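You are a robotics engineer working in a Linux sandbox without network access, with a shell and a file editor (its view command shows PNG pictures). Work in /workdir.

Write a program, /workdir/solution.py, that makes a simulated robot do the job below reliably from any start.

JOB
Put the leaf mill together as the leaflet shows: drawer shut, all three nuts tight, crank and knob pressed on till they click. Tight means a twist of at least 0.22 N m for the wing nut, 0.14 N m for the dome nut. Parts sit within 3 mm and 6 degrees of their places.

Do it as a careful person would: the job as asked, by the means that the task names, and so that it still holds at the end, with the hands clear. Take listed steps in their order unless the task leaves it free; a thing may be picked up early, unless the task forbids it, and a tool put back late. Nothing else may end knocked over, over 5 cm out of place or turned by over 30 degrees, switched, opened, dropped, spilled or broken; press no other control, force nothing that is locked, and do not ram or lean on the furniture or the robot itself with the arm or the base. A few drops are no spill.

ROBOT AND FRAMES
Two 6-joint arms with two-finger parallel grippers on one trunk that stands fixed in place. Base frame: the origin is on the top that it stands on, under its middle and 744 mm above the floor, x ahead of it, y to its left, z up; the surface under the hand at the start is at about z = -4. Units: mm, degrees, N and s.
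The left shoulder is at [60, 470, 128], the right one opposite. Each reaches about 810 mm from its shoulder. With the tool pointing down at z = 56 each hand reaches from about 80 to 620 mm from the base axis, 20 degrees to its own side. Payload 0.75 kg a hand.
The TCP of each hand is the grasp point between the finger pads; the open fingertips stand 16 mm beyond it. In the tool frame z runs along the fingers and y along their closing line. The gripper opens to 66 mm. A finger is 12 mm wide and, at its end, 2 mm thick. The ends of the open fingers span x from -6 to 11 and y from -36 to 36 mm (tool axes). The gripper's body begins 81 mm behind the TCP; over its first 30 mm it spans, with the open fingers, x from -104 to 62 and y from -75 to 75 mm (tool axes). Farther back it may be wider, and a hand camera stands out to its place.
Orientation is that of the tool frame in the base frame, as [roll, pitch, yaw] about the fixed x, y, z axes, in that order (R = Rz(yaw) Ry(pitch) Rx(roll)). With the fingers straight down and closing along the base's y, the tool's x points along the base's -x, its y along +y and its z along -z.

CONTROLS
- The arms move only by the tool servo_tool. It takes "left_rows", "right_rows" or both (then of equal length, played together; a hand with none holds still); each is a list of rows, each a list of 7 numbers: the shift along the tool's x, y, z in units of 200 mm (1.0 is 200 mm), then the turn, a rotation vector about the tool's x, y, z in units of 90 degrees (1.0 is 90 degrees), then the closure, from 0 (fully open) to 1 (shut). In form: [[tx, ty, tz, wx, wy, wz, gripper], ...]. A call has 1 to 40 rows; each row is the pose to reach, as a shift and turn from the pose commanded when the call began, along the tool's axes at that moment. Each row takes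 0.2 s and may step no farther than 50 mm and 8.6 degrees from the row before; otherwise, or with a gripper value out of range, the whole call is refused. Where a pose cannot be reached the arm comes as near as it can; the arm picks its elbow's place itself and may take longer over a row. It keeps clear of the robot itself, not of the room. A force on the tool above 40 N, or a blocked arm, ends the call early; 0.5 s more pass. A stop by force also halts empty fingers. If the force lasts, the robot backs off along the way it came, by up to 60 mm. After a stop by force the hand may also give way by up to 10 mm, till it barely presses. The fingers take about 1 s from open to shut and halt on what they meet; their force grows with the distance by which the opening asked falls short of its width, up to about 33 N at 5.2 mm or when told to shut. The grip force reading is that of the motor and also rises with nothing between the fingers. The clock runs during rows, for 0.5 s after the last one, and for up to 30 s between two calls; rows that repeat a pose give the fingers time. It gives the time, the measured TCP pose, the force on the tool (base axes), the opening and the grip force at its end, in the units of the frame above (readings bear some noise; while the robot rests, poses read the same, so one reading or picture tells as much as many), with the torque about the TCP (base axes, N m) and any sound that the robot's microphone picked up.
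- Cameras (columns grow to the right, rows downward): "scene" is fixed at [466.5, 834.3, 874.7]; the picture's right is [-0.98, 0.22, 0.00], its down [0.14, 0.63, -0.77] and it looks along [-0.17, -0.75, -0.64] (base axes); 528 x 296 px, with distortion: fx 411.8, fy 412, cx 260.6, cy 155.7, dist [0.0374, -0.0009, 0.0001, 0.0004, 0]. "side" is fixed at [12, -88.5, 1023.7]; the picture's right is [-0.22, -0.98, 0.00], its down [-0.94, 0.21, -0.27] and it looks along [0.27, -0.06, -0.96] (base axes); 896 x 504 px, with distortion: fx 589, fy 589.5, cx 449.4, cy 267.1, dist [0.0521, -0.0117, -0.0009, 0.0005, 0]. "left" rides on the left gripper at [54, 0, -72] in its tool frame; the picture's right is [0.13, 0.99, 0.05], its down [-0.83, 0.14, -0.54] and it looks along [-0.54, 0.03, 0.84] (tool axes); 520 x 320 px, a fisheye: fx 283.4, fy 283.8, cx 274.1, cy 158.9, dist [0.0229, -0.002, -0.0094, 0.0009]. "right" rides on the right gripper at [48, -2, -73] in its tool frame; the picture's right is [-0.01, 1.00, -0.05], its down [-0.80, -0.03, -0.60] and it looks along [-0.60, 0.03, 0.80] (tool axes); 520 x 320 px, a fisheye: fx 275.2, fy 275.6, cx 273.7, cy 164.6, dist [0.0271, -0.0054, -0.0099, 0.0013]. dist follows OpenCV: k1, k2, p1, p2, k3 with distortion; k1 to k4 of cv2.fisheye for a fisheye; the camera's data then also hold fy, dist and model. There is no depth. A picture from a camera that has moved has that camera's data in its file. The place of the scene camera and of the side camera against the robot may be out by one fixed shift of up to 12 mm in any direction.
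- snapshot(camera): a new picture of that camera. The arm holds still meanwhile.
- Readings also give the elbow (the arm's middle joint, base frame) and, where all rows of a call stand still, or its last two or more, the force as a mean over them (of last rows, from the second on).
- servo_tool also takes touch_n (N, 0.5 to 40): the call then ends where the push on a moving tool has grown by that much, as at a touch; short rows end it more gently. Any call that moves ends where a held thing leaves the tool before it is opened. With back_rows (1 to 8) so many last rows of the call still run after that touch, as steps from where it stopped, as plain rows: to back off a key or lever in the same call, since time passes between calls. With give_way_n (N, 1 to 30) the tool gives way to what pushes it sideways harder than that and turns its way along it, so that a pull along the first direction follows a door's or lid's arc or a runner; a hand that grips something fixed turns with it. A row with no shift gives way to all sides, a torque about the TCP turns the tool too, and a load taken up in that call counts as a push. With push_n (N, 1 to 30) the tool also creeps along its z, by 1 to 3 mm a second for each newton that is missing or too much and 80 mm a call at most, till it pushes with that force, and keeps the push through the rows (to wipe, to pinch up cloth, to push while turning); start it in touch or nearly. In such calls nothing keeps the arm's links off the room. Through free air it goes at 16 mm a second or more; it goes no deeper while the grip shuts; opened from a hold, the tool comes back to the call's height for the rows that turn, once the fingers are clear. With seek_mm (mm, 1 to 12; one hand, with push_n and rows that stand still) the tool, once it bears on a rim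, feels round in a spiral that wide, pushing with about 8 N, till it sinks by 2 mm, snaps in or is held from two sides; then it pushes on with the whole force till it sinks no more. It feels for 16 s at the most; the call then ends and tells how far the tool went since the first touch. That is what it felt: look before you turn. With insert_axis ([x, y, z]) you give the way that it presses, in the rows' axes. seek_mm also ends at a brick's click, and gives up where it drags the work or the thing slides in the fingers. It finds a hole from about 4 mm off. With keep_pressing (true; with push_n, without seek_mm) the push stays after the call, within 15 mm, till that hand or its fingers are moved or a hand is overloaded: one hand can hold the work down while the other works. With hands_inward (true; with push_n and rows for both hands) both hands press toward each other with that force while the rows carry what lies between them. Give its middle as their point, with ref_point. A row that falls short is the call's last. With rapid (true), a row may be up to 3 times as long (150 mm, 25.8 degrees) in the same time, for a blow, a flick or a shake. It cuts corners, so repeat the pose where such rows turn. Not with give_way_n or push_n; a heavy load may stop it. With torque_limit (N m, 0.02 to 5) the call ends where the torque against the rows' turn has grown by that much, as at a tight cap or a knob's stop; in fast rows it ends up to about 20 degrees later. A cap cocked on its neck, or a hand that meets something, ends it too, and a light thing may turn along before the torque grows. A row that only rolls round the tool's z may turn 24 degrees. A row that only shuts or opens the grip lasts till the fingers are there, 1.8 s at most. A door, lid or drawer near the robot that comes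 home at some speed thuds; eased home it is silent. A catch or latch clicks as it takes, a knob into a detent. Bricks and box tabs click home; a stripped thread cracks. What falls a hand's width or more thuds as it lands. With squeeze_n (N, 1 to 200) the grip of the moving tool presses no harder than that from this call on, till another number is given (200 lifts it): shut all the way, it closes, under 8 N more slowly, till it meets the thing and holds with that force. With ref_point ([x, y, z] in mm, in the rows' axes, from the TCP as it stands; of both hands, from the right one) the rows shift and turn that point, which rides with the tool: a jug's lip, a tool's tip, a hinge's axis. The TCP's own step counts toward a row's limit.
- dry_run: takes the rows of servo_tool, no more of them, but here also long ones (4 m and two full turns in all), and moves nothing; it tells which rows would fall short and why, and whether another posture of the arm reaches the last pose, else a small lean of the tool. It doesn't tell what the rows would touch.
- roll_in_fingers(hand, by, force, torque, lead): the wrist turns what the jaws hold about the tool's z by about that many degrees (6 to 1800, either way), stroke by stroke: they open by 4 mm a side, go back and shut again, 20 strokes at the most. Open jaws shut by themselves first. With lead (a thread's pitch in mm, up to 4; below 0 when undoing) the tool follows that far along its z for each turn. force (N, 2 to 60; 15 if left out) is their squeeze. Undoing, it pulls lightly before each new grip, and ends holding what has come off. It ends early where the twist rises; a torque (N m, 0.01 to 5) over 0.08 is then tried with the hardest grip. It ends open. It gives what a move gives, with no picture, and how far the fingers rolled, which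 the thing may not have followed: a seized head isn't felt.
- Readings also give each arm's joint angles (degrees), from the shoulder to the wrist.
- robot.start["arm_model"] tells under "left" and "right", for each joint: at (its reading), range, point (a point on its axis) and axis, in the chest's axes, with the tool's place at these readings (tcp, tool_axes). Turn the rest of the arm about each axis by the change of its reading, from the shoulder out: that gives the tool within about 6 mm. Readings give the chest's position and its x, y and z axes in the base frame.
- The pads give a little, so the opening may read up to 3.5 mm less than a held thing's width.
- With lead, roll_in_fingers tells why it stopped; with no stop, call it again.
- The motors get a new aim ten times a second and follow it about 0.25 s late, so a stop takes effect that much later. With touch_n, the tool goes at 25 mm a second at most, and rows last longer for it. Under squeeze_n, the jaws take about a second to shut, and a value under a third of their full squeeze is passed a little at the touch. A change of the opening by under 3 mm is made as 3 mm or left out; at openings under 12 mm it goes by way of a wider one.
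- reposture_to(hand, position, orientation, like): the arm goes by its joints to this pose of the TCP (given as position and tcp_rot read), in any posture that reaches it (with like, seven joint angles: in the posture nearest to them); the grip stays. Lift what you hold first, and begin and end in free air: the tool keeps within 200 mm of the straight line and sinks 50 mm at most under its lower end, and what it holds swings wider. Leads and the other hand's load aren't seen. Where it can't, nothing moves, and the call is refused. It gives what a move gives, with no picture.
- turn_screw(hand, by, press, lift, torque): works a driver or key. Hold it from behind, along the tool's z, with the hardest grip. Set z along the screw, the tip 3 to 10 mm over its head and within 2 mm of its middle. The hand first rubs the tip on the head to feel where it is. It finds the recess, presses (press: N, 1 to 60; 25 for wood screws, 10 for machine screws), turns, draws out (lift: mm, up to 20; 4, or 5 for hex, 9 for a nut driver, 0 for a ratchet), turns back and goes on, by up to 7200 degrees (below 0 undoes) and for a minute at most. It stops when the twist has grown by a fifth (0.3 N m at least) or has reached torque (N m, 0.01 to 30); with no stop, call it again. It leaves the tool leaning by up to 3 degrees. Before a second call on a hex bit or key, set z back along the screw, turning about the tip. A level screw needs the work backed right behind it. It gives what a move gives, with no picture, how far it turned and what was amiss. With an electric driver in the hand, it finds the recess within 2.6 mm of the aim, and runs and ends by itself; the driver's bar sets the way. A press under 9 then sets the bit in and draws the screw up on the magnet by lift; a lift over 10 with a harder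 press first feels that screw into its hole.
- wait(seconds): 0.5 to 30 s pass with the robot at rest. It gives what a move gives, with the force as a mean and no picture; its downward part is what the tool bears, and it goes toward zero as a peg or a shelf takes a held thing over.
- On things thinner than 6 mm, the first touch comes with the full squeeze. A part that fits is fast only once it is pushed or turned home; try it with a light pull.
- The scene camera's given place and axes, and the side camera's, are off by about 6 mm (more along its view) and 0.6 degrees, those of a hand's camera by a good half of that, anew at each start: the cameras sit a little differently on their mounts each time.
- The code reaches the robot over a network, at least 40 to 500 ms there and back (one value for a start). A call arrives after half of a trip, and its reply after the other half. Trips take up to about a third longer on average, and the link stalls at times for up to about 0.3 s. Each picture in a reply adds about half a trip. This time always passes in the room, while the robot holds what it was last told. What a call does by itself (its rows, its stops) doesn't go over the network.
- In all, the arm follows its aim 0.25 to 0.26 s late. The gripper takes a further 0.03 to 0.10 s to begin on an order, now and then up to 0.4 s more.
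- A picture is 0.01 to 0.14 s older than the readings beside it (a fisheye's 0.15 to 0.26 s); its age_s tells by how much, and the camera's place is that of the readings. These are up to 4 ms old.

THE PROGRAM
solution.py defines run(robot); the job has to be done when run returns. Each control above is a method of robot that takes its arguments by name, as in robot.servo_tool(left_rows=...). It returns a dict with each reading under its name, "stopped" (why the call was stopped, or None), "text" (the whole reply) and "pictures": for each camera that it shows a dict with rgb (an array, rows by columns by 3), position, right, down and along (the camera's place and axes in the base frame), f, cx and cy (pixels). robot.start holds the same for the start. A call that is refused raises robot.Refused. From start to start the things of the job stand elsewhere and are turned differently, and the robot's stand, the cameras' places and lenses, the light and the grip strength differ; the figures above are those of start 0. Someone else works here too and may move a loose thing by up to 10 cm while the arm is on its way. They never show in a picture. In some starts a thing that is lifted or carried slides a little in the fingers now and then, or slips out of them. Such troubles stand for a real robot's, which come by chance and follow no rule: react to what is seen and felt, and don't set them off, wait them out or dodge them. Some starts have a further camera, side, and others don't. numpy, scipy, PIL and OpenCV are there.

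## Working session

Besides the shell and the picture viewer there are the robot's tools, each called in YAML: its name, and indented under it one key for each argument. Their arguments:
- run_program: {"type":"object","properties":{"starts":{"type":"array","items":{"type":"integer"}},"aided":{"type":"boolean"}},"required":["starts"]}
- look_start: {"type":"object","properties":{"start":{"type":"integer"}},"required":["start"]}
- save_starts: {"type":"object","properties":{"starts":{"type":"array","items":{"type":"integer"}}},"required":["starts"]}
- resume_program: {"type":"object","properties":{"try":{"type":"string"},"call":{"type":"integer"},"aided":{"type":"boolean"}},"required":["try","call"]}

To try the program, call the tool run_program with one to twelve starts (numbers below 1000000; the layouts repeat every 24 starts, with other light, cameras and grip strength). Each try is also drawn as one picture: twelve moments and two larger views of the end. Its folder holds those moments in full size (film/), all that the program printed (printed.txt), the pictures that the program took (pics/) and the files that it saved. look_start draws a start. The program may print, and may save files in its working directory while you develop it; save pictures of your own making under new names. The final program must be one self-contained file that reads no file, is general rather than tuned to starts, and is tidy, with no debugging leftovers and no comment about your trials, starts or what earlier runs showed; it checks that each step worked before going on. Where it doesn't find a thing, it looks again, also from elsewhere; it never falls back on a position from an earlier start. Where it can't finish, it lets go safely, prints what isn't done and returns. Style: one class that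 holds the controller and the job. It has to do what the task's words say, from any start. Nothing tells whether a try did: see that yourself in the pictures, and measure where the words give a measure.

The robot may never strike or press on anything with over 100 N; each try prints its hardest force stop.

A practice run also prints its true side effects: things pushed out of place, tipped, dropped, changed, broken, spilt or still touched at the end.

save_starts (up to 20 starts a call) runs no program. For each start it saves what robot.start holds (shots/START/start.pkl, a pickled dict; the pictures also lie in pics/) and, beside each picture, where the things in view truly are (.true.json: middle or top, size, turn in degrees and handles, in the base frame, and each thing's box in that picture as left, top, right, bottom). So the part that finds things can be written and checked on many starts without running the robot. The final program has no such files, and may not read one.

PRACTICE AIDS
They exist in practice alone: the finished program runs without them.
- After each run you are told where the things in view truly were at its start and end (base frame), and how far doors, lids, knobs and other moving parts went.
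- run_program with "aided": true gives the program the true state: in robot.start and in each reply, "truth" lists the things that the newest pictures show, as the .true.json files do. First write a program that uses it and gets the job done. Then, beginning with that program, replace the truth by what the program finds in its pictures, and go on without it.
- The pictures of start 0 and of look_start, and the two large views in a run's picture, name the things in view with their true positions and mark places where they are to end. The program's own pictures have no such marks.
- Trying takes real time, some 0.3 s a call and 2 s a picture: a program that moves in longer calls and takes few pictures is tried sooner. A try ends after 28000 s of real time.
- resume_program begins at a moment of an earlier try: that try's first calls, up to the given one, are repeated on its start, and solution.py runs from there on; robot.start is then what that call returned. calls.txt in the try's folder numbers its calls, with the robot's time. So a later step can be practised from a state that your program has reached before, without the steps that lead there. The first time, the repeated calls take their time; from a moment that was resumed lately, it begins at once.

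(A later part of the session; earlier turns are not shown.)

```bash
cd /workdir && cat src/z1_move.py src/z2_see.py
```

```text
# ---------------------------------------------------------------- the robot and the job

class Trouble(Exception):
    """A step didn't work out."""


class MillBuilder:
    """Drives both arms, keeps track of the parts and puts the mill together."""

    def __init__(self, robot):
        self.robot, self.views, self.things = robot, [], []
        self.table, self.scale, self.mill, self.forms = -5.0, 1.0, None, build_forms()
        self.right, self.left = self.arms = [SimpleNamespace(
            name=name, errors=0 * ERROR_SPREAD, closure=0.0, load=None, grip=None, mounts=[]) for name in SIDES]
        self.note(robot.start)
        for arm in self.arms:
            self.lose_aim(arm)

    # ------------------------------------------------------------ moving

    def note(self, reply):
        """Takes over the readings of a reply."""
        for arm in self.arms:
            axes = Rotation.from_euler("xyz", reply[f"{arm.name}_tcp_rot"], degrees=True).as_matrix()
            arm.read = pose(reply[f"{arm.name}_position"], axes)
            arm.joints = joints_at(arm.name, arm.read)
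            arm.tool = tool_poses(arm.name, arm.joints[None], arm.errors)[0]
            arm.opening, arm.force = reply[f"{arm.name}_opening"], np.array(reply[f"{arm.name}_ft_force"])
            arm.torque = np.array(reply[f"{arm.name}_wrist_torque"])
        return reply

    def lose_aim(self, arm):
        """Estimates the commanded pose after the robot has changed it by itself."""
        torques = joint_torques(arm.name, arm.joints, -arm.force, 0 * EZ)
        arm.aim, arm.landings = read_pose(arm.name, arm.joints + joint_lag(arm.joints, np.zeros(6)) + torques * JOINT_GIVE), 0

    def command(self, arm, aims, **options):
        """Plays commanded poses as rows. The reply tells under "cut" whether they were cut short."""
        for first in range(0, len(aims), 20):
            steps = [inverse(arm.aim) @ aim for aim in aims[first:first + 20]]
            rows = [np.r_[step[:3, 3] / 200, turn_of(step[:3, :3]) / 90, arm.closure].tolist() for step in steps]
            reply = self.note(self.robot.servo_tool(**{f"{arm.name}_rows": rows}, **options))
            reply["cut"] = bool(reply["stopped"]) or "now the measured one" in reply["text"] or "push_n" in options
            if reply["cut"]:
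                self.lose_aim(arm)
                break
            arm.aim = aims[first + len(steps) - 1]
        return reply

    def follow(self, arm, path, push=None, **options):
        """Leads the joints' readings along a path, each aimed ahead by its lag. In free air, the
        landing corrects what is known of the commanded pose. In touch, push is the force to build up."""
        aims, last, way = [arm.aim], arm.joints, np.zeros(6)
        weight = arm.load.kind.weight * self.scale ** 3 if arm.load else 0.0
        for count, joints in enumerate(path, 1):
            way, last = np.clip(way + (joints - last) / 0.08, -1, 1), joints
            give = JOINT_GIVE * joint_torques(arm.name, joints, EZ * weight, PAD) if weight else 0
            pressed = 0 if push is None else JOINT_GIVE * joint_torques(arm.name, joints, push * count / len(path), PAD)
            lag = joint_lag(joints, np.clip(way + pressed / 0.15, -1, 1)) + give + pressed
            aims += line(aims[-1], read_pose(arm.name, joints + lag), 48, 8.3)
        reply = self.command(arm, aims[1:] + aims[-1:] * 2, **options)
        if push is None and not reply["cut"]:
            arm.landings += 1
            miss = inverse(read_pose(arm.name, last)) @ arm.read
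            gain = max(0.3, 1 / arm.landings) * min(1, (2 + 8 / arm.landings) / length(miss[:3, 3]))
            arm.aim = arm.aim @ pose(miss[:3, 3] * gain, turn(turn_of(miss[:3, :3]) * gain))
            print("      miss", arm.read[:3, :3] @ miss[:3, 3])
        return reply

    def glide(self, arm, goal, step=10.0, **options):
        """Moves the tool along a straight line, by step mm a row."""
        path = joints_for(arm, line(arm.tool, goal, step, max(2, step / 3), ease=True))
        if leeway(path).min() < -3:
            raise Trouble("a pose is out of reach")
        return self.follow(arm, path, **options)

    def settle(self, arm, goal, within=0.6):
        """Brings the tool to a pose in free air, trying again where it lands off."""
        for _ in range(5):
            if self.glide(arm, goal, 6)["stopped"]:
                raise Trouble("the hand met something")
            if length((goal[:3, 3] - arm.tool[:3, 3]) * [1, 1, 0.4]) < within:
                return
            if arm.force[2] > 10 and arm.tool[2, 3] > goal[2, 3] + 3:
                raise Trouble("the hand came down on something")

    def swing(self, arm, goal):
        """Goes to a pose by the joints, without regard to what stands on the table."""
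        if self.follow(arm, joint_path(arm, arm.joints, joints_for(arm, [goal])[0]))["stopped"]:
            raise Trouble("the hand met something")

    def room(self, *left_out):
        """A measure of how far points in the tool frame stay from everything, at many tool poses."""
        tree = cKDTree(np.vstack([apply(self.mill.pose, LEAFLET)] + [
            apply(thing.pose, thing.form.skin * thing.scale) for thing in self.things
            if not any(thing is other for other in left_out)]), balanced_tree=False)

        def clearance(tools, points, most=25.0):
            placed = points @ np.swapaxes(tools[..., :3, :3], -1, -2) + tools[..., None, :3, 3]
            return np.minimum(tree.query(placed, distance_upper_bound=most)[0].min(-1), most)

        return clearance

    def travel(self, arm, goal):
        """Goes up, across and down to a pose, as high as is needed to clear everything."""
        points, clearance = hand_points(arm.opening), self.room(arm.load)
        if arm.load:
            skin = arm.load.form.skin
            points = np.vstack([points, apply(arm.grip, skin[::1 + len(skin) // 500] * arm.load.scale)])
        ends = np.array([arm.tool, goal])
        wanted, best = min(18.0, clearance(ends, points).min() + 8), None
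        for height in ends[:, 2, 3].max() + np.arange(0, 260, 15):
            tops = shifted(ends, np.outer(height - ends[:, 2, 3], EZ))
            for _ in range(12):
                far = joints_for(arm, tops)[:, 2] < JOINT_RANGE[0, 2] + 2
                tops = shifted(tops, 8 * far[:, None] * unit((shoulder(arm.name) - tops[:, :3, 3]) * [1, 1, 0]))
                if not far.any():
                    break
            rise, fall = (joints_for(arm, line(*pair, 25, 7, ease=True)) for pair in ((arm.tool, tops[0]), (tops[1], goal)))
            across = np.array(joint_path(arm, rise[-1], joints_for(arm, tops)[1]))
            tools = tool_poses(arm.name, np.linspace(across[0], across[-1], 2 * len(across)), arm.errors)
            room = clearance(tools, points).min() + 3 * min(0, 2 + leeway(np.vstack([rise, fall])).min())
            if best is None or room > best[0]:
                best = room, np.vstack([rise, across, fall])
            if room >= wanted:
                break
        if best[0] < 3:
            raise Trouble("there is no free way")
        if self.follow(arm, best[1])["stopped"]:
            raise Trouble("the hand was stopped on its way")

    def open_to(self, arm, opening, **options):
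        """Sets the fingers, with the arm at rest."""
        arm.closure = float(np.clip(1 - opening / 66, 0, 1))
        return self.command(arm, [arm.aim] * 2, **options)

    # ------------------------------------------------------------ seeing

    def look(self, arm):
        """Takes a picture with a hand's camera."""
        picture = self.robot.snapshot(camera=arm.name)["pictures"][arm.name]
        if len(arm.mounts) < 10:
            axes = np.transpose([picture["right"], picture["down"], picture["along"]])
            arm.mounts.append(inverse(arm.read) @ pose(picture["position"], axes))
            mean = np.mean(arm.mounts, axis=0)
            arm.mount = pose(mean[:3, 3], Rotation.from_matrix(mean[:3, :3]).as_matrix())
            arm.focal = np.array([picture["f"], picture["fy"]])
        view = SimpleNamespace(arm=arm, joints=arm.joints, opening=arm.opening, rgb=np.asarray(picture["rgb"], np.uint8),
                               dist=picture["dist"], middle=np.array([picture["cx"], picture["cy"]]))
        place_view(view)
        view.edges, view.clear = edge_field(view.rgb), clear_of_fingers(view, arm.opening)
        return view

    def survey(self):
        """Looks at the whole table with both hands and calibrates the arms on these views."""
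        self.views = []
        for arm in (self.left, self.right):
            for x, y, z, yaw, lean, roll in LOOKOUTS[arm.name]:
                self.swing(arm, pose((x, y, z), hand_axes(yaw, lean) @ turn(EX * roll)))
                self.views.append(self.look(arm))
        self.table, disagreement = calibrate(self.arms, self.views, self.table, CALIBRATION_ROUNDS)
        for arm in self.arms:
            arm.tool = tool_poses(arm.name, arm.joints[None], arm.errors)[0]
        return disagreement

    def new_thing(self, name):
        return SimpleNamespace(name=name, kind=KINDS[name], form=self.forms[name], scale=self.scale, pose=None, fitted=False)

    def named(self, name):
        return [thing for thing in self.things if thing.name == name]

    def neighbours(self, thing, frame):
        """The things that may hide some of this one."""
        return [other for other in self.things if other is not thing and length(
            other.pose[:2, 3] - frame[:2, 3]) < other.form.radius + thing.form.radius + other.form.top]

    def likeness(self, thing, frame, views):
        """How well edges and colour in the views bear out a thing at that pose; about 0.7 if it is there."""
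        return agreement(thing, frame, views, others=self.neighbours(thing, frame))[0] - colour_penalty(
            thing, tint_of(thing, frame, views))

    def is_free(self, thing, frame):
        """Whether a thing could be there without reaching into another."""
        points = apply(frame, thing.form.core * thing.scale)
        return not any(is_solid(other.form, apply(inverse(other.pose), points) / other.scale).mean() > 0.15
                       for other in self.neighbours(thing, frame))

    def best_spot(self, thing, chart, views, rests):
        """The likeliest pose of a thing on the chart, and its likeness."""
        spots, results = [], [(-1.0, None)]
        for rest in rests:
            period = thing.kind.period if abs(rest[2, 2]) > 0.99 else 360
            yaws = np.arange(0, period or 1, min(12, 260 / thing.form.radius))
            spots += [(score, frame, period) for score, frame in chart.spots(thing, rest, yaws, 30) if self.is_free(thing, frame)]
        for _, frame, period in sorted(spots, key=lambda spot: -spot[0])[:3 + len(rests)]:
            near = nearest_views(thing, frame, views, 4)
            frame, quality = fit(thing, frame, near, [3, 3, 0, 0, 0, 8 * bool(period)], reaches=(2, 1.2), about=pose(frame[:3, 3]))
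            results.append((self.likeness(thing, frame, near) + (quality - 0.5) / 2, frame))
        return max(results, key=lambda result: result[0])

    def find_things(self):
        """Finds the mill's base, which tells the size of all parts, and then the parts."""
        chart = Chart(self.views, self.table, (20, -610), (620, 350))
        self.mill, guesses = self.new_thing("base"), []
        for self.mill.scale in np.arange(0.92, 1.13, 0.02):
            guesses.append((*chart.spots(self.mill, pose(EZ * self.table), np.arange(-16, 17, 2), 1)[0], self.mill.scale))
        _, frame, self.mill.scale = max(guesses, key=lambda guess: guess[0])
        self.mill.pose, _ = fit(self.mill, frame, nearest_views(self.mill, frame, self.views, 8), [5, 5, 0, 0, 0, 5], grow=3)
        self.scale, self.things = self.mill.scale, [self.mill]
        for name in list(KINDS)[1:-1]:
            for _ in range(KINDS[name].count):
                thing = self.new_thing(name)
                rest = pose(EZ * (self.table + 12.5 * self.scale * (name == "clamp plate")))
                likeness, thing.pose = self.best_spot(thing, chart, self.views, [rest])
                print("found", name, round(likeness, 2), thing.pose[:3, 3], heading(thing.pose[:3, 0]).round())
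                self.things.append(thing)
        self.things.append(self.new_thing("spindle"))
        self.things[-1].pose = shifted(self.named("peg block")[0].pose, EZ * 4.5 * self.scale)

    def measure_base(self):
        """Measures the base from close by, with the hand that will work on it."""
        views, middle = [], apply(self.mill.pose, EZ * DECK)
        for yaw, lean in ((130, 0), (90, 20), (50, -10), (0, 10), (-50, 0)):
            axes = hand_axes(yaw, lean)
            tool = pose(middle - axes @ [-20, 0, 95], axes)
            if leeway(joints_for(self.right, [tool]))[0] > 0:
                self.travel(self.right, tool)
                views.append(self.look(self.right))
        self.mill.pose, quality = fit(self.mill, self.mill.pose, views, [3, 3, 0.05, 0, 0, 3], grow=2, reaches=(2, 1.5, 1.2))
        print("base", quality, self.mill.pose[:3, 3], heading(self.mill.pose[:3, 0]), self.mill.scale, self.scale)
        self.scale = self.mill.scale
        for thing in self.things:
            thing.scale = self.scale

    def refit(self, thing, views, reach=8.0):
        """Fits a resting thing anew near where it was last seen. Returns its likeness."""
        others, turns = self.neighbours(thing, thing.pose), thing.kind.period > 0 or abs(thing.pose[2, 2]) < 0.9
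        frame, _ = locate(thing, thing.pose, views, [3, 3, 0, 0, 0, 4 * turns], others, pose(thing.pose[:3, 3]))
        likeness = self.likeness(thing, frame, views)
        print("refit", thing.name, round(likeness, 2), frame[:3, 3] - thing.pose[:3, 3])
        thing.pose = frame
        return likeness

    def check_grip(self, arm, views):
        """Sees how the load sits in the fingers."""
        thing = arm.load
        play = [1.5, 0.5, 0.5, 2, 2.5, 6] if thing.name in ("hopper", "drawer") else [1.5, 0.4, 0.15, 0.3, 0.5, 1.0 * bool(thing.kind.period)]
        frame, quality = locate(thing, arm.tool @ arm.grip, views, play, about=arm.tool @ pose(PAD - 4 * EZ))
        d = inverse(arm.tool) @ frame
        print("grip", thing.name, round(quality, 2), d[:3, 3] - arm.grip[:3, 3], turn_of(d[:3, :3] @ arm.grip[:3, :3].T))
        arm.grip, thing.pose = inverse(arm.tool) @ frame, frame
        return quality
```

```bash
cd /workdir && cat src/z3_job.py; cat dev_steps.py harness.py lib.py lg.sh sheet.py
```

```text
    # ------------------------------------------------------------ taking and putting down

    def stances(self, arm, thing, grasp, frame, period, clearance, rise):
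        """The best of the like turns of a thing's frame for a grasp: its merit, and that frame."""
        turns = np.arange(0, 360, period or 15)
        frames = frame @ upright((0, 0, 0), turns)
        tools = frames @ hand_on(grasp, thing.scale)
        low, high = joints_for(arm, tools), joints_for(arm, shifted(tools, EZ * rise))
        merit = np.minimum(np.minimum(leeway(low), leeway(high)), 12) / 4 - np.abs(low[:, 5]) / 90
        reached = np.flatnonzero(np.minimum(leeway(low), leeway(high)) > 0)
        if not len(reached):
            return -np.inf, frame
        points = hand_points(min(66, grasp.width * thing.scale + 2 * grasp.gap))
        room = np.min([clearance(shifted(tools[reached], EZ * height), points, 9.0) for height in (0, 10, 25)], axis=0)
        cramped = [max(0, 130 - length((apply(tool, points) - shoulder(arm.name))[:, :2]).min()) for tool in tools[reached]]
        merit = np.where(room > 2.0, merit[reached] + room - np.divide(cramped, 3), -np.inf)
        return merit.max(), frames[reached[merit.argmax()]]

    def choose_grasp(self, arm, thing, goal, rise, ignored=()):
        """A grasp that suits a thing both where it is and at its goal, with the frames for the two."""
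        here, there, options = self.room(thing), self.room(thing, *ignored), []
        for grasp in thing.kind.grasps:
            first, start = self.stances(arm, thing, grasp, thing.pose, thing.kind.period, here, 45)
            second, end = self.stances(arm, thing, grasp, goal, thing.kind.period * (thing.name != "wing nut"), there, rise)
            options.append((first + second - abs(grasp.lean) / 10, grasp, start, end))
        best = max(options, key=lambda option: option[0])
        print("grasp", thing.name, arm.name, best[0])
        return best[1:] if np.isfinite(best[0]) else None

    def take(self, arm, thing, grasp):
        """Looks at a thing from close by, takes it and lifts it."""
        hand, width = hand_on(grasp, thing.scale), grasp.width * thing.scale
        arm.closure = max(0.0, 1 - (width + 2 * grasp.gap) / 66)
        above = (thing.form.top - grasp.point[2]) * thing.scale
        self.travel(arm, shifted(thing.pose @ hand, EZ * (above + 25)))
        view = self.look(arm)
        if thing.name == "spindle":
            block = self.named("peg block")[0]
            self.refit(block, [view])
            thing.pose = pose(block.pose[:3, 3] + EZ * 4.5 * self.scale, thing.pose[:3, :3])
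        else:
            self.refit(thing, [view])
        self.show(view, thing, "pre")
        self.settle(arm, shifted(thing.pose @ hand, EZ * (above + 5)), 1.5)
        self.settle(arm, shifted(thing.pose @ hand, EZ * 0.3), 0.8)
        self.open_to(arm, 0)
        print("width", thing.name, arm.opening, width)
        if abs(arm.opening - width + 1) > 4:
            raise Trouble(f"the {thing.name} is not between the fingers")
        arm.load, arm.grip = thing, inverse(arm.tool) @ thing.pose
        arm.grip[1, 3] = inverse(hand)[1, 3]
        self.glide(arm, shifted(arm.tool, EZ * (40 if thing.name == "spindle" else 20)), 6)
        view = self.look(arm)
        self.check_grip(arm, [view])
        self.show(view, thing, "held")

    def release(self, arm, gap=5.0, rise=30.0):
        """Lets go and lifts the hand off."""
        arm.load.pose, arm.load = arm.tool @ arm.grip, None
        self.open_to(arm, arm.opening + 2 * gap + 1)
        self.glide(arm, shifted(arm.tool, EZ * rise), 8)

    def pass_over(self, thing, goal, rise):
        """The left hand sets a thing down where the right one can take it."""
        arm, clearance = self.left, self.room(thing)
        spots = table_grid((150, -120), (440, 130), 20, self.table).reshape(-1, 3)
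        frames = upright(spots, heading(goal[:3, 0]))
        skin = thing.form.skin[::1 + len(thing.form.skin) // 150] * thing.scale
        reach = np.maximum(*[length(spots[:, :2] - shoulder(hand)[:2]) for hand in SIDES])
        merit = clearance(frames, skin, 45.0) - np.maximum(reach - 520, 0) / 4 - length(spots - thing.pose[:3, 3]) / 50
        for frame in frames[np.argsort(-merit)[:15]]:
            moved = SimpleNamespace(**{**vars(thing), "pose": frame})
            if (choice := self.choose_grasp(arm, thing, frame, 45)) and self.choose_grasp(self.right, moved, goal, rise):
                break
        else:
            raise Trouble(f"the {thing.name} can't be brought within reach")
        grasp, thing.pose, frame = choice
        self.travel(self.right, PARKED["right"])
        self.take(arm, thing, grasp)
        tool = frame @ inverse(arm.grip)
        self.travel(arm, shifted(tool, EZ * 20))
        self.glide(arm, shifted(tool, EZ * 4), 6)
        self.glide(arm, shifted(tool, EZ * -2), 2, push=0 * EZ)
        self.release(arm)
        thing.pose = upright((*thing.pose[:2, 3], self.table), heading(thing.pose[:3, 0]))
        self.travel(arm, PARKED["left"])

    def fetch(self, thing, goal, rise):
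        """Gets a part into the right hand. Returns the goal, turned as suits the hand."""
        if not (choice := self.choose_grasp(self.right, thing, goal, rise)):
            self.pass_over(thing, goal, rise)
            choice = self.choose_grasp(self.right, thing, goal, rise)
        grasp, thing.pose, goal = choice
        self.take(self.right, thing, grasp)
        return goal

    def seat(self, x, y, z):
        """A pose in the finished mill."""
        return self.mill.pose @ pose(np.array([x, y, z]) * self.scale)

    # ------------------------------------------------------------ the steps

    def feed(self, frame, step=4.0):
        """Moves the right hand's load straight to a pose, in touch. Returns by how much it falls short."""
        arm = self.right
        goal = frame @ inverse(arm.grip)
        way = unit(goal[:3, 3] - arm.tool[:3, 3])
        self.glide(arm, goal, step, push=0 * EZ, touch_n=14)
        d=inverse(frame)@arm.tool@arm.grip;print('   off',d[:3,3]@frame[:3,:3].T,'z',round((arm.tool@arm.grip-self.mill.pose)[2,3]/self.scale,1))
        return (goal - arm.tool)[:3, 3] @ way

    def press(self, arm, force, tool=None):
        """Presses with a force where the tool stands."""
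        if self.follow(arm, joints_for(arm, [arm.tool if tool is None else tool] * 5), push=force)["stopped"]:
            raise Trouble("a press was stopped")

    def sink(self, frames, swivel=0.0):
        """Leads the load down through these poses. Where it catches, it is lifted and tried a little aside."""
        arm, aside, tries = self.right, np.eye(4), 0
        for frame in frames:
            while self.feed(frame @ aside) > 2.2:
                tries += 1
                print("STUCK", arm.load.name, tries)
                if tries > 14:
                    raise Trouble(f"the {arm.load.name} doesn't go on")
                aside = upright(turn(EZ * 137.5 * tries) @ EX * 0.6 * tries ** 0.5, swivel * (tries % 3 - 1))
                above = shifted(frame @ aside, EZ * ((arm.tool @ arm.grip - frame)[2, 3] + 2.5))
                self.feed(above)
                self.settle(arm, above @ inverse(arm.grip), 0.8)
            aside = pose(aside[:3, 3] * 0.7)

    def find_spindle(self, views):
        """Sees how the spindle leans in its foot bearing."""
        spindle = self.named("spindle")[0]
        foot, others = self.seat(0, 0, 62.4), self.neighbours(spindle, spindle.pose)
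        old = spindle.pose
        spindle.pose, quality = locate(spindle, foot, views, [0.2, 0.2, 0.05, 2.5, 2.5, 0], others)
        print("spindle", round(quality, 2), "tip", apply(spindle.pose, EZ * SPINDLE_LENGTH * self.scale) - self.seat(0, 0, 206.4)[:3, 3],
              "moved", apply(spindle.pose - old, EZ * SPINDLE_LENGTH * self.scale))

    def fit_drawer(self):
        arm, drawer = self.right, self.named("drawer")[0]
        mouth = self.fetch(drawer, self.seat(FRONT - 88, 0, SILL + 2), 40)
        self.travel(arm, shifted(mouth @ inverse(arm.grip), EZ * 20))
        self.check_grip(arm, [view := self.look(arm)])
        self.show(view, [drawer, self.mill], "hover")
        self.settle(arm, mouth @ inverse(arm.grip))
        for depth in (16, 55):
            self.feed(mouth @ pose(EX * depth))
        self.release(arm, 4, 50)
        depth = apply(inverse(self.mill.pose), drawer.pose[:3, 3])[0] / self.scale
        axes = self.mill.pose[:3, :3] @ hand_axes(0, 15)
        start, end = (pose(self.seat(x - 21, 0, SILL + 17)[:3, 3] - axes @ PAD, axes) for x in (depth, FRONT))
        arm.closure = 0.5
        self.travel(arm, shifted(start, EZ * 40))
        self.settle(arm, start, 1.5)
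        self.open_to(arm, 0)
        self.glide(arm, end, 4, push=0 * EZ)
        print('  tip', (arm.tool - end)[:3, 3])
        for force in (8, 16, 25):
            self.press(arm, self.mill.pose[:3, 0] * force, end)
            print('  tip', (arm.tool - end)[:3, 3])
        self.press(arm, 0 * EZ)
        self.open_to(arm, 33)
        self.glide(arm, shifted(arm.tool, EZ * 60 - EX * 15))
        drawer.pose = self.seat(FRONT, 0, SILL)
        self.show(self.look(arm), [drawer], "shut")

    def tip(self):
        return apply(self.named("spindle")[0].pose, EZ * SPINDLE_LENGTH * self.scale)

    def bring(self, thing, goal, gates, swivel=0.0):
        """Fetches a part and leads it down to its goal. Each gate tells where the part's foot is
        as it meets something, and for how many mm it has to go on slowly."""
        arm = self.right
        goal = self.fetch(thing, goal, gates[0][0][2] - goal[2, 3] + 12)
        entry = pose(gates[0][0], goal[:3, :3])
        self.travel(arm, shifted(entry, EZ * 12) @ inverse(arm.grip))
        self.check_grip(arm, [view := self.look(arm)])
        self.show(view, [thing, self.mill], "hover")
        self.settle(arm, shifted(entry, EZ * 3) @ inverse(arm.grip))
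        frames = []
        for place, slow in gates:
            for depth in [-3] * bool(frames) + list(np.arange(4, slow + 5, 5)):
                spot = place + (goal[:3, 3] - place) * [1, 1, 0] * np.clip((depth - 4) / 7, 0, 1) - EZ * depth
                if spot[2] > goal[2, 3] + 1.5:
                    frames.append(pose(spot, goal[:3, :3]))
        self.sink(frames + [goal], swivel)
        return goal

    def mount(self, thing, goal, gates, force=5.0, tight=0.0, swivel=0.0):
        arm, spindle = self.right, self.named("spindle")[0]
        goal = shifted(self.bring(thing, shifted(goal, EZ * tight), gates, swivel), -EZ * tight)
        for f in np.linspace(0, force, 2 + int(force // 8))[1:]:
            self.press(arm, -EZ * f, goal @ inverse(arm.grip))
            print("   pressed", f, (arm.tool @ arm.grip - goal)[:3, 3])
        self.press(arm, 0 * EZ)
        self.release(arm, 4, gates[0][0][2] - goal[2, 3] + 15)
        thing.pose = goal
        views = [self.look(arm)]
        if thing.name in ("spindle", "cone burr", "ring burr", "hopper", "bearing bar", "flanged bush", "nylon collar", "crank"):
            views = []
            for yaw in (10, 100):
                axes = hand_axes(yaw, 15)
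                self.travel(arm, pose(self.seat(0, 0, 206)[:3, 3] - axes @ [-25, 0, 35], axes))
                views.append(self.look(arm))
            self.find_spindle(views)
        for view in views:
            self.show(view, [thing, spindle], "done")

    def fit_wing_nut(self, nut, y):
        arm = self.right
        self.bring(nut, self.seat(0, y, 115.9), [(self.seat(0, y, STUD_TOP)[:3, 3], 0)])
        self.release(arm, 2, 20)
        home, height = heading(nut.pose[:3, 3] - shoulder(arm.name)), 115.9

        def spanner(angle, lift=0.0):
            axes = turn(lean) @ hand_axes(home + angle)
            return pose(self.seat(0, y, height + 9 + lift)[:3, 3] - axes @ PAD, axes)

        def bearing():
            return wrapped(heading(-arm.tool[:3, 0]) - home)

        def sweep(end, lift=0.0, **options):
            angles = bearing() + (end - bearing()) * shares(abs(end - bearing()) / 8, ease=True)
            return self.follow(arm, joints_for(arm, [spanner(angle, lift) for angle in angles]), **options)["stopped"]

        clearance, points, options = self.room(nut), hand_points(arm.opening), []
        for lean in flat_grid(14, 3.5):
            reach = leeway(joints_for(arm, [spanner(angle, 18) for angle in (-110, 0, 110)])).min()
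            room = clearance(np.array([spanner(angle, -8) for angle in range(-130, 141, 10)]), points[points[:, 2] < -50], 9).min()
            options.append((min(reach, 8) / 2 + room - length(lean) / 3, lean))
        merit, lean = max(options, key=lambda option: option[0])
        print("lean", merit, lean)
        wings, seated = heading(nut.pose[:3, 1]) - home, False
        for _ in range(26):
            sweep(wrapped(wings - 50, 180) + 50, 18)
            view = self.look(arm)
            nut.pose, _ = locate(nut, upright(self.seat(0, y, height)[:3, 3], home + wings + 90), [view], [0.8, 0.8, 0, 0, 0, 15])
            print("   wings off", wrapped(heading(nut.pose[:3, 1]) - home - wings, 180).round(), arm.tool[2, 3] - spanner(bearing(), 18)[2, 3])
            self.settle(arm, spanner(bearing()), 1.5)
            twist = 0.0
            while bearing() > -100 and twist < 0.42:
                if seated:
                    sweep(bearing() - 9, push=0 * EZ)
                elif seated := bool(sweep(max(bearing() - 110, -110), push=0 * EZ, torque_limit=0.2)) or arm.torque[2] > 0.15:
                    break
                twist = arm.torque[2]
                if seated: print("   twist", bearing(), twist, arm.tool[2, 3] - spanner(bearing())[2, 3])
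            wings, height = bearing() + 45, max(107.6, height - 0.62)
            sweep(bearing() + 20, push=0 * EZ)
            self.glide(arm, spanner(bearing(), 18))
            if twist >= 0.42:
                break
        nut.pose = upright(self.seat(0, y, 107.6)[:3, 3], home + wings + 90)
        self.show(self.look(arm), [nut], "tight")
import sys; sys.path.insert(0,'/workdir')
from harness import *
def run(robot):
    sys.stdout=open('log.txt','w',buffering=1)
    m=Dev(Rob(robot));tag=m.load();a=m.right;N=m.named
    S=lambda z,y=0:m.seat(0,y,z);P=lambda z,y=0:m.seat(0,y,z)[:3,3]
    steps=[('found',lambda:(print('cal',m.survey(),m.table),m.find_things(),m.measure_base())),
      ('drawer',m.fit_drawer),
      ('foot bearing',lambda:m.mount(N('foot bearing')[0],S(58.7),[(P(SOCKET_TOP),0)],24,4.2)),
      ('spindle',lambda:m.mount(N('spindle')[0],S(62.4),[(P(82.1),20)],7)),
      ('cone burr',lambda:m.mount(N('cone burr')[0],S(82.1),[(m.tip(),30)])),
      ('ring burr',lambda:m.mount(N('ring burr')[0],S(DECK),[(P(207),0),(P(79),0)],15,3)),
      ('spacer',lambda:m.mount(N('spacer')[0],S(DECK,STUD_SPAN),[(P(STUD_TOP,STUD_SPAN),25)])),
      ('spacer2',lambda:m.mount(N('spacer')[1],S(DECK,-STUD_SPAN),[(P(STUD_TOP,-STUD_SPAN),25)])),
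      ('clamp plate',lambda:m.mount(N('clamp plate')[0],S(99.5),[(P(207),0),(P(STUD_TOP),20)],swivel=.7)),
      ('wing nut',lambda:m.fit_wing_nut(N('wing nut')[0],STUD_SPAN)),
      ('wing nut2',lambda:m.fit_wing_nut(N('wing nut')[1],-STUD_SPAN)),
      ('hopper',lambda:m.mount(N('hopper')[0],S(100.6),[(P(207),0),(P(107.6),5)])),
      ('bearing bar',lambda:m.mount(N('bearing bar')[0],S(148.6),[(m.tip()-8*EZ,10),(P(156.6),5)])),
      ('flanged bush',lambda:m.mount(N('flanged bush')[0],S(157.4),[(m.tip(),15),(P(163.9),0)],15,3)),
      ('nylon collar',lambda:m.mount(N('nylon collar')[0],S(171.7),[(m.tip(),12)])),
      ('crank',lambda:m.mount(N('crank')[0],S(183.3),[(m.tip(),12)],24,5)),
      ]
    try:
        for n,f in steps[[s[0] for s in steps].index(tag)+1 if tag else 0:]:
            print('STEP',n);f();m.tell(n.strip('2'),'spindle');m.save(n)
    except Exception: traceback.print_exc(file=sys.stdout)
import os; os.environ['OPENBLAS_NUM_THREADS']='1'
from lib import *
import traceback
class Rob:
    def __init__(s,r): s.r=r;s.start=r.start;s.Refused=r.Refused;s.n=0;s.truth=r.start.get('truth');s.t=r.start.get('time_s',0);s.last=r.start
    def __getattr__(s,k):
        f=getattr(s.r,k)
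        def g(**a):
            r=f(**a);s.n+=1
            if r.get('truth'): s.truth=r['truth']
            if 'time_s' in r and k!='snapshot':
                s.t=r['time_s'];s.last=r;h='left' if 'left_rows' in a or a.get('hand')=='left' else 'right'
                ex=[l for l in r['text'].split('\n') if not l.startswith(('left','right','chest','time_s','stops so far'))]
                op={x:y for x,y in a.items() if 'rows' not in x}
                print(f"  #{s.n} {s.t:.0f}s {h[0]}",k if k!='servo_tool' else len(a[h+'_rows']),op or '',r[h+'_position'],r[h+'_tcp_rot'],'F',r[h+'_ft_force'],'Tz',r[h+'_wrist_torque'][2],'o',r[h+'_opening'],r[h+'_gripper_force'],ex or r['stopped'] or '')
            return r
        return g
def slim(v): return SimpleNamespace(**{k:x for k,x in vars(v).items() if k not in('edges','clear')})
def fat(v): v.edges=edge_field(v.rgb);v.clear=clear_of_fingers(v,v.opening);return v
def startno(): return int(os.getcwd().split('start')[-1].split('_')[0].split('/')[0])
NM={'crank knob':'knob','powder drawer':'drawer','copper hopper':'hopper'}
class Dev(MillBuilder):
    k=0
    def show(s,view,things,tag,crop=True):
        things=things if isinstance(things,list) else [things];s.k+=1
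        im=overlay(view,[(t,t.pose) for t in things],k=3,pad=30,crop=crop)
        im=fitsize(im,400,300);cv2.putText(im,f'{s.k} {tag}',(3,14),0,.5,(255,255,0));cv2.imwrite(f'v{s.k:03d}_{tag}.png',im[...,::-1])
        pickle.dump((slim2(view),[(t.name,t.pose,t.scale) for t in things+s.things],s.robot.truth),open(f'v{s.k:03d}_{tag}.pkl','wb'))
    def check_grip(s,arm,*a,**k):
        r=super().check_grip(arm,*a,**k);t=arm.load
        for x in s.robot.truth or []:
            if t and NM.get(x['name'],x['name'])==t.name and length(x['centre']-t.pose[:3,3])<60: print('   tip true tilt',x['tilt'],'est',round(float(arccos(t.pose[2,2])),1),'dz',round(x['foot_top_z'][0]-s.z0-(apply(t.pose,t.form.points*t.scale)[:,2].min()-s.table),1))
        return r
    def tell(s,*names):
        for t in s.robot.truth or []:
            if NM.get(t['name'],t['name']) in names: print('TRUE',t['name'],t['centre'],t['yaw'],t['tilt'],t['foot_top_z'],'mill z',(np.array(t['foot_top_z'])-s.z0)/s.scale)
    def save(s,tag):
        s.robot.wait(seconds=.5)
        d={k:v for k,v in vars(s).items() if k not in('robot','views','forms')}
        for t in s.things: t.form=t.kind=None
        os.makedirs('/workdir/state',exist_ok=True)
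        pickle.dump((d,s.robot.n),open(f'/workdir/state/{startno()}_{s.robot.t:.1f}_{tag}.pkl','wb'))
        for t in s.things: t.form,t.kind=s.forms[t.name],KINDS[t.name]
        print('SAVED',tag,'call',s.robot.n,s.robot.t)
    def load(s):
        import glob
        if not s.robot.t: s.z0=np.median([t['foot_top_z'][0] for t in s.robot.truth or [{'foot_top_z':[0]}]]);return None
        f=min(glob.glob(f'/workdir/state/{startno()}_*'),key=lambda f:(abs(float(f.split('_')[1])-s.robot.t),-os.path.getmtime(f)))
        d,s.robot.n=pickle.load(open(f,'rb'));vars(s).update(d);print('LOADED',f,s.robot.t)
        for t in s.things: t.form,t.kind=s.forms[t.name],KINDS[t.name]
        s.note(s.robot.start);return f.split('_')[2][:-4]
def slim2(v):
    v=slim(v);v.arm=SimpleNamespace(**{k:x for k,x in vars(v.arm).items() if k!='load'});return v
_F={}
def loadv(f):
    if not _F:_F.update(build_forms())
    v,T,tr=pickle.load(open(f,'rb'));v=fat(v);v.tool=tool_poses(v.arm.name,v.joints[None],v.arm.errors)[0]
    return v,[SimpleNamespace(name=n,pose=p,scale=s,form=_F[n],kind=KINDS[n]) for n,p,s in T],tr
import glob as _g, pickle, json, time, os, sys
_src=''.join(open(_f).read() for _f in sorted(_g.glob('/workdir/src/*.py')))
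_fn='/workdir/tmp/built.py'
if not os.path.exists(_fn) or open(_fn).read()!=_src: open(_fn,'w').write(_src)
exec(compile(_src,_fn,'exec'));cv2.setNumThreads(1)
np.set_printoptions(precision=2,suppress=True,linewidth=220)
def rpose(r,h): return pose(r[h+'_position'],Rotation.from_euler('xyz',r[h+'_tcp_rot'],degrees=True).as_matrix())
def cpose(p): return pose(p['position'],Rotation.from_matrix(np.transpose([p['right'],p['down'],p['along']])).as_matrix())
def old_views(run,arms=None):
    L=[x for x in pickle.load(open(run+'/log.pkl','rb')) if x[0]=='snap']; V=[]; arms=arms or {}
    for h in SIDES:
        l=[x for x in L if x[1]==h]
        if not l: continue
        M=np.mean([inverse(rpose(x[4],h))@cpose(x[3]['pictures'][h]) for x in l],0);M[:3,:3]=Rotation.from_matrix(M[:3,:3]).as_matrix()
        p=l[0][3]['pictures'][h]
        arms.setdefault(h,SimpleNamespace(name=h,mount=M,errors=0*ERROR_SPREAD,focal=np.array([p['f'],p['fy']])))
        g=np.array([x[3]['pictures'][h]['rgb'][...,1] for x in l]); m=cv2.erode((np.percentile(g,70,axis=0)>85).astype(np.uint8),disc(4))
        for x in l:
            p=x[3]['pictures'][h]
            v=SimpleNamespace(arm=arms[h],joints=joints_at(h,rpose(x[4],h)),rgb=p['rgb'],tone=np.log(p['rgb'].astype(np.float32)+10),clear=m,dist=p['dist'],middle=np.array([p['cx'],p['cy']]),opening=x[4][h+'_opening'],truth=x[3].get('truth'),tag=x[2])
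            place_view(v);V.append(v)
    return arms,V
def ray(v,uv):
    n=cv2.fisheye.undistortPoints(np.asarray(uv,float).reshape(-1,1,2),np.array([[v.focal[0],0,v.middle[0]],[0,v.focal[1],v.middle[1]],[0,0,1]]),np.array(v.dist,float)).reshape(-1,2)
    return unit(np.c_[n,np.ones(len(n))]@v.pose[:3,:3].T)
def sheet(ims,n,path,scale=1):
    h=max(i.shape[0] for i in ims);w=max(i.shape[1] for i in ims)
    ims=[cv2.copyMakeBorder(np.ascontiguousarray(i),0,h-i.shape[0],0,w-i.shape[1],0) for i in ims]
    while len(ims)%n: ims.append(np.zeros_like(ims[0]))
    o=np.vstack([np.hstack(ims[i:i+n]) for i in range(0,len(ims),n)])
    if scale!=1:o=cv2.resize(o,None,fx=scale,fy=scale,interpolation=cv2.INTER_CUBIC if scale>1 else cv2.INTER_AREA)
    cv2.imwrite(path,o[...,::-1] if o.ndim==3 else o)
def tri(obs):
    A=np.zeros((3,3));b=np.zeros(3)
    for v,uv in obs:
        d=ray(v,uv)[0];M=np.eye(3)-np.outer(d,d);A+=M;b+=M@v.pose[:3,3]
    return np.linalg.solve(A,b)
def rect(v,F,ax,ur,vr,w,k=4,gam=.7,g=10):
    """rectify on plane of frame F; ax=(u axis,v axis), w=third coordinate"""
    U,W=np.meshgrid(np.arange(ur[0],ur[1],1/k),np.arange(vr[1],vr[0],-1/k));P=np.full(U.shape+(3,),float(w));P[...,ax[0]]=U;P[...,ax[1]]=W
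    o=(255*(sample(v.rgb,project(v,apply(F,P)),cv2.INTER_CUBIC)/255.)**gam).astype(np.uint8)
    for a in range(-300,300,g):
        for b in range(-300,300,g):
            x,y=int((a-ur[0])*k),int((vr[1]-b)*k)
            if 0<=x<o.shape[1] and 0<=y<o.shape[0]: cv2.circle(o,(x,y),2 if a%50==0 and b%50==0 else 1,(0,255,255) if a and b else (0,255,0),-1)
    return o
def cviews(s,runs=('007',)):
    arms,z=pickle.load(open(f'/workdir/tmp/cal{s}.pkl','rb'));V=[]
    for r in runs: V+=old_views(f'/workdir/runs/{r}_start{s}',arms)[1]
    return V,z
def overlay(v,items,k=4,pad=14,others=(),gam=.75,crop=True):
    im=cv2.resize((255*(v.rgb/255.)**gam).astype(np.uint8),None,fx=k,fy=k,interpolation=cv2.INTER_CUBIC);A=[]
    for t,F in items:
        c=seen_edges(t,F,v,others)
        if not len(c): continue
        u=drawn_edges(t,F,v,c)[1];A.append(u)
        for x,y in (u+.5)*k-.5: cv2.circle(im,(int(round(x)),int(round(y))),1 if k>2 else 0,(0,255,255),-1)
    if not crop: return im
    if not A: return im[:20,:20]
    A=np.vstack(A);a=np.maximum(A.min(0)-pad,0).astype(int)*k;b=(A.max(0)+pad).astype(int)*k
    return im[a[1]:b[1],a[0]:b[0]]
def prep(V):
    for v in V: v.edges=edge_field(v.rgb);v.clear=clear_of_fingers(v,v.opening);v.tone=None
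    return V
def fitsize(im,w,h):
    s=min(w/im.shape[1],h/im.shape[0]);return cv2.resize(im,None,fx=s,fy=s,interpolation=cv2.INTER_AREA)
#!/bin/bash
# lg.sh RUN from to [grep -v pattern]   compact log
sed -n "/STEP $2/,/STEP ${3:-ZZZ}/p" runs/$1/log.txt | grep -v "${4:-ZZZ}" | grep -v '^  File\|\^^\|^    [a-z].*(\| wait ' | sed -E 's/^  (#[0-9]+) [0-9]+s ([rl]) [0-9]+ +\[[^]]*\] \[[^]]*\] F/\1\2 F/; s/, /,/g; s/\[ +/[/g; s/  +/ /g; s/ Tz -?0.0[0-4]? / /' | sed -E "s/([0-9]\.[0-9][0-9])[0-9]+/\1/g" | cut -c1-${W:-170} | awk '{ if ($0 ~ /^ ?(miss|off|pressed|tip|wings|twist)/) printf " %s", $0; else printf "\n%s", $0 }'; echo
import sys,glob,cv2,numpy as np
F=[f for a in sys.argv[2:] for f in sorted(glob.glob(a))];n=int(sys.argv[1]);ims=[cv2.imread(f) for f in F]
h=max(i.shape[0] for i in ims);w=max(i.shape[1] for i in ims)
ims=[cv2.copyMakeBorder(i,0,h-i.shape[0],0,w-i.shape[1],0) for i in ims]
while len(ims)%n: ims.append(0*ims[0])
o=np.vstack([np.hstack(ims[i:i+n]) for i in range(0,len(ims),n)]);s=min(1,1600/o.shape[1]);cv2.imwrite('/workdir/tmp/a.png',cv2.resize(o,None,fx=s,fy=s,interpolation=cv2.INTER_AREA))
```

resume_program:
  try: "030_start6"
  call: 747
  aided: true

```text
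start 6: the program ran to its end; ended at 2016 s after 211 calls; force stops 0; side effects: none; picture: runs/032_start6/film.png
truly, at the start (base frame, mm): powder drawer middle [218.0, 38.0, 17.0], turned -134.0 degrees; foot bearing middle [271.0, -301.0, 7.0], turned -112.0 degrees; spindle middle [571.0, -329.0, 71.0], turned 43.0 degrees; cone burr middle [191.0, -238.0, 7.0], turned -101.0 degrees; ring burr middle [201.0, -398.0, 8.0], turned -66.0 degrees; spacer middle [292.0, 237.0, 8.0], turned -78.0 degrees; spacer middle [336.0, 258.0, 8.0], turned -96.0 degrees; clamp plate middle [453.0, -82.0, 12.0], turned -79.0 degrees; copper hopper middle [444.0, 153.0, 23.0], turned -71.0 degrees; bearing bar middle [387.0, -287.0, 3.0], turned -85.0 degrees; flanged bush middle [233.0, -146.0, 2.0], turned -63.0 degrees; nylon collar middle [267.0, -244.0, 1.0], turned -65.0 degrees; wing nut middle [180.0, 144.0, 5.0], turned -58.0 degrees; wing nut middle [330.0, 143.0, 5.0], turned -97.0 degrees; crank middle [476.0, -271.0, 10.0], turned -103.0 degrees; dome nut middle [283.0, -414.0, 5.0], turned -98.0 degrees
truly, at the end (base frame, mm): powder drawer middle [319.0, -84.0, 29.0], turned -89.0 degrees; spindle middle [338.0, -86.0, 129.0], turned -48.0 degrees; cone burr middle [338.0, -85.0, 89.0], turned -84.0 degrees; ring burr middle [339.0, -85.0, 81.0], turned 119.0 degrees; spacer middle [336.0, -12.0, 81.0], turned -107.0 degrees; clamp plate middle [338.0, -86.0, 98.0], turned -88.0 degrees; copper hopper middle [338.0, -85.0, 123.0], turned -112.0 degrees; bearing bar middle [339.0, -85.0, 151.0], turned -89.0 degrees; flanged bush middle [338.0, -86.0, 159.0], turned -137.0 degrees; nylon collar middle [338.0, -86.0, 172.0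], turned -82.0 degrees; wing nut middle [336.0, -12.0, 112.0], turned -58.0 degrees; wing nut middle [340.0, -158.0, 112.0], turned -69.0 degrees; crank middle [339.0, -125.0, 194.0], turned -88.0 degrees; dome nut middle [283.0, -414.0, 5.0], turned -98.0 degrees; crank knob middle [337.0, -363.0, 12.0], turned -120.0 degrees; plate rest middle [451.0, -55.0, 1.0], turned -78.0 degrees
```

```bash
cd /workdir && W=200 ./lg.sh 032_start6 hopper ZZZ 'miss\|#.*[0-9] $' | head -150; python3 sheet.py 6 'runs/032_start6/v*.png'
```

```text
STEP hopper
grasp hopper right -inf
grasp hopper left 23.95
grasp hopper right 23.89
refit hopper 0.58 [0.74 -0.05 -0. ]
width hopper 5.7 4.96
grip hopper 0.42 [-0.5 -1.93 -0.03] [1.66 -0.62 0.71]  tip true tilt 1 est 1.8 dz -0.3
grasp hopper right 23.89
refit hopper 0.65 [-1.58 -0.42 0. ]
width hopper 5.3 4.96
grip hopper 0.51 [-0.43 -4.01 0.03] [2.25 -0.28 0.19]  tip true tilt 2 est 2.4 dz -2.1
grip hopper 0.45 [-0.14 -0.63 0.65] [0.24 -0.38 -0.59]  tip true tilt 1 est 0.2 dz -0.7  off [-0.1 -0.03 -0.13] z 202.8  off [0.06 0.74 -1.94] z 108.7  off [-0.56 0.66 0.21] z 103.8  off [-0.33 0.45 0.06] z 100.7  pressed 5.0 [-0.25 0.56 0.05]
spindle 0.36 tip [5.19 4.76 0.83] moved [-0.26 -0.58 -0.64]
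TRUE spindle [341.0,-83.0,129.0] -49.0 3 [57.0,201.0] mill z [62.4 207.32]
TRUE copper hopper [338.0,-85.0,123.0] -112.0 0 [95.0,151.0] mill z [100.64 157. ]
SAVED hopper call 792 1727.4
STEP bearing bar
grasp bearing bar right 22.84
refit bearing bar 0.8 [-1.37 -0.69 0. ]
width bearing bar 22.4 23.05
grip bearing bar 0.61 [0.24 -0.19 0.02] [0.02 0.31 0.14]  tip true tilt 0 est 0.3 dz -0.3
grip bearing bar 0.58 [0.12 0. -0.04] [0.1 0.32 0.06]  tip true tilt 1 est 0.6 dz -1.0  off [0.18 0.3 -0.21] z 194.9  off [0.24 0.87 -0.09] z 190.0  off [0.16 0.43 0.72] z 185.8  off [0.29 -0.55 -0.58] z 159.0  off [0.39 1.03 -1.28] z 151.3  off [0.55 0.44 1.86] z 150.5  pressed 5.0 [0.75 0.72 1.58]
spindle 0.4 tip [5.24 5.45 0.81] moved [0.06 0.69 -0.01]
TRUE spindle [341.0,-83.0,129.0] -49.0 3 [57.0,201.0] mill z [62.4 207.32]
TRUE bearing bar [340.0,-84.0,151.0] -89.0 0 [143.0,158.0] mill z [148.95 164.04]
SAVED bearing bar call 821 1781.8
STEP flanged bush
grasp flanged bush right 21.75
refit flanged bush 0.79 [-0.49 -1.68 0. ]
width flanged bush 22.0 22.65
grip flanged bush 0.53 [0.11 -0.11 -0.04] [-0.02 0.03 -0. ]  tip true tilt 1 est 0.1 dz -0.6
grip flanged bush 0.58 [0.1 -0.04 -0.05] [0.03 -0.06 0. ]  tip true tilt 1 est 0.2 dz -1.0  off [-0.1 0.24 -1.38] z 201.8  off [0.32 -0.15 -0.56] z 197.6  off [0.21 0.03 4.49] z 197.7
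STUCK flanged bush 1  off [-0.08 0.46 -0.76] z 199.4  off [0.32 -0.16 4.48] z 197.6
STUCK flanged bush 2  off [0.05 -0.53 0.65] z 200.8  off [-0.01 -0.74 4.56] z 197.7
STUCK flanged bush 3  off [0.11 0.56 -0.01] z 200.2  off [0.15 0.03 4.38] z 197.5
STUCK flanged bush 4  off [0.77 0.54 0.34] z 200.4  off [0.26 -0.37 4.37] z 197.5
STUCK flanged bush 5  off [-0.72 0.79 0.68] z 200.7  off [-0.47 -1.1 -0.96] z 192.2  off [-0.61 -0.65 -1.34] z 186.7  off [-0.31 -0.21 -0.48] z 166.4  off [-0.24 -0.11 5.23] z 165.7
STUCK flanged bush 6  off [0.18 0.74 -0.82] z 167.4  off [-0.1 -0.24 5.13] z 165.6
STUCK flanged bush 7  off [0.28 0.88 -0.83] z 167.3  off [-0. -0.04 -0.63] z 159.8  pressed 7.5 [1.67 -1.07 1.2 ]  pressed 15.0 [1.66 -1.18 1.12]
spindle 0.46 tip [1.82 0.22 0.99] moved [-3.42 -5.23 0.17]
TRUE spindle [339.0,-85.0,129.0] -49.0 1 [57.0,201.0] mill z [62.4 207.32]
TRUE flanged bush [340.0,-86.0,159.0] -135.0 0 [152.0,166.0] mill z [158. 172.09]
SAVED flanged bush call 880 1880.9
STEP nylon collar
grasp nylon collar right 22.07
refit nylon collar 0.84 [-1.14 -1.54 0. ]
width nylon collar 19.8 21.06
grip nylon collar 0.37 [0.5 -0.3 -0.02] [-0.05 0.05 0. ]  tip true tilt 0 est 0.2 dz -0.1
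grip nylon collar 0.36 [0.12 -0.09 -0.03] [-0.03 -0.13 -0. ]  tip true tilt 0 est 0.2 dz -1.3  off [-0.07 -1.01 -0.59] z 202.8  off [0.49 -0.02 -0.86] z 197.5  off [0.36 0.16 -1.05] z 192.2  off [-0.21 -0.83 1.95] z 173.7  pressed 5.0 [0.11 0.17 1.97]
spindle 0.37 tip [1.31 1.09 0.98] moved [-0.51 0.86 -0. ]
TRUE spindle [339.0,-85.0,129.0] -49.0 1 [57.0,201.0] mill z [62.4 207.32]
TRUE nylon collar [339.0,-84.0,172.0] -80.0 0 [166.0,178.0] mill z [172.09 184.17]
SAVED nylon collar call 910 1934.0
STEP crank
grasp crank right 23.04
refit crank 0.65 [-0.53 0.6 0. ]
width crank 19.8 20.66
grip crank 0.56 [0.16 -0.08 0.08] [-0.02 -0.71 0.56]  tip true tilt 0 est 0.8 dz 0.8
grip crank 0.55 [0. -0.27 0.02] [-0.04 -0.46 0.21]  tip true tilt 1 est 0.5 dz 0.0  off [-0.37 0.32 0.64] z 204.0  off [0.23 -0.5 0.57] z 198.9  off [-0.87 -0.54 3.12] z 196.4
STUCK crank 1  off [-0.13 -0.78 1.09] z 200.0  off [0.91 0.4 3.13] z 196.4
STUCK crank 2  off [-0.52 0.26 0.05] z 199.0  off [-0.64 0.16 2.89] z 196.2
STUCK crank 3  off [0.51 0.64 -0.5 ] z 198.2  off [0.06 -0.13 3.2 ] z 196.5
STUCK crank 4  off [0.46 -0.58 0.89] z 199.9  off [0.28 0.34 1.59] z 194.9  off [0.41 0.03 -0.05] z 188.3  pressed 6.0 [0.18 1.22 1.97]
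#947r F [1.4,1.4,16.2] o 19.8 33.1 ['heard: snap']  pressed 12.0 [-0.6 1.37 0.98]  pressed 18.0 [-0.72 0.24 1.06]  pressed 24.0 [-0.27 -0.25 -0.25]
spindle 0.31 tip [-0.15 -1.23 1. ] moved [-1.46 -2.32 0.02]
TRUE spindle [338.0,-86.0,129.0] -48.0 0 [57.0,201.0] mill z [62.4 207.32]
TRUE crank [339.0,-125.0,194.0] -88.0 0 [178.0,210.0] mill z [184.17 216.37]
SAVED crank call 958 2015.9
```

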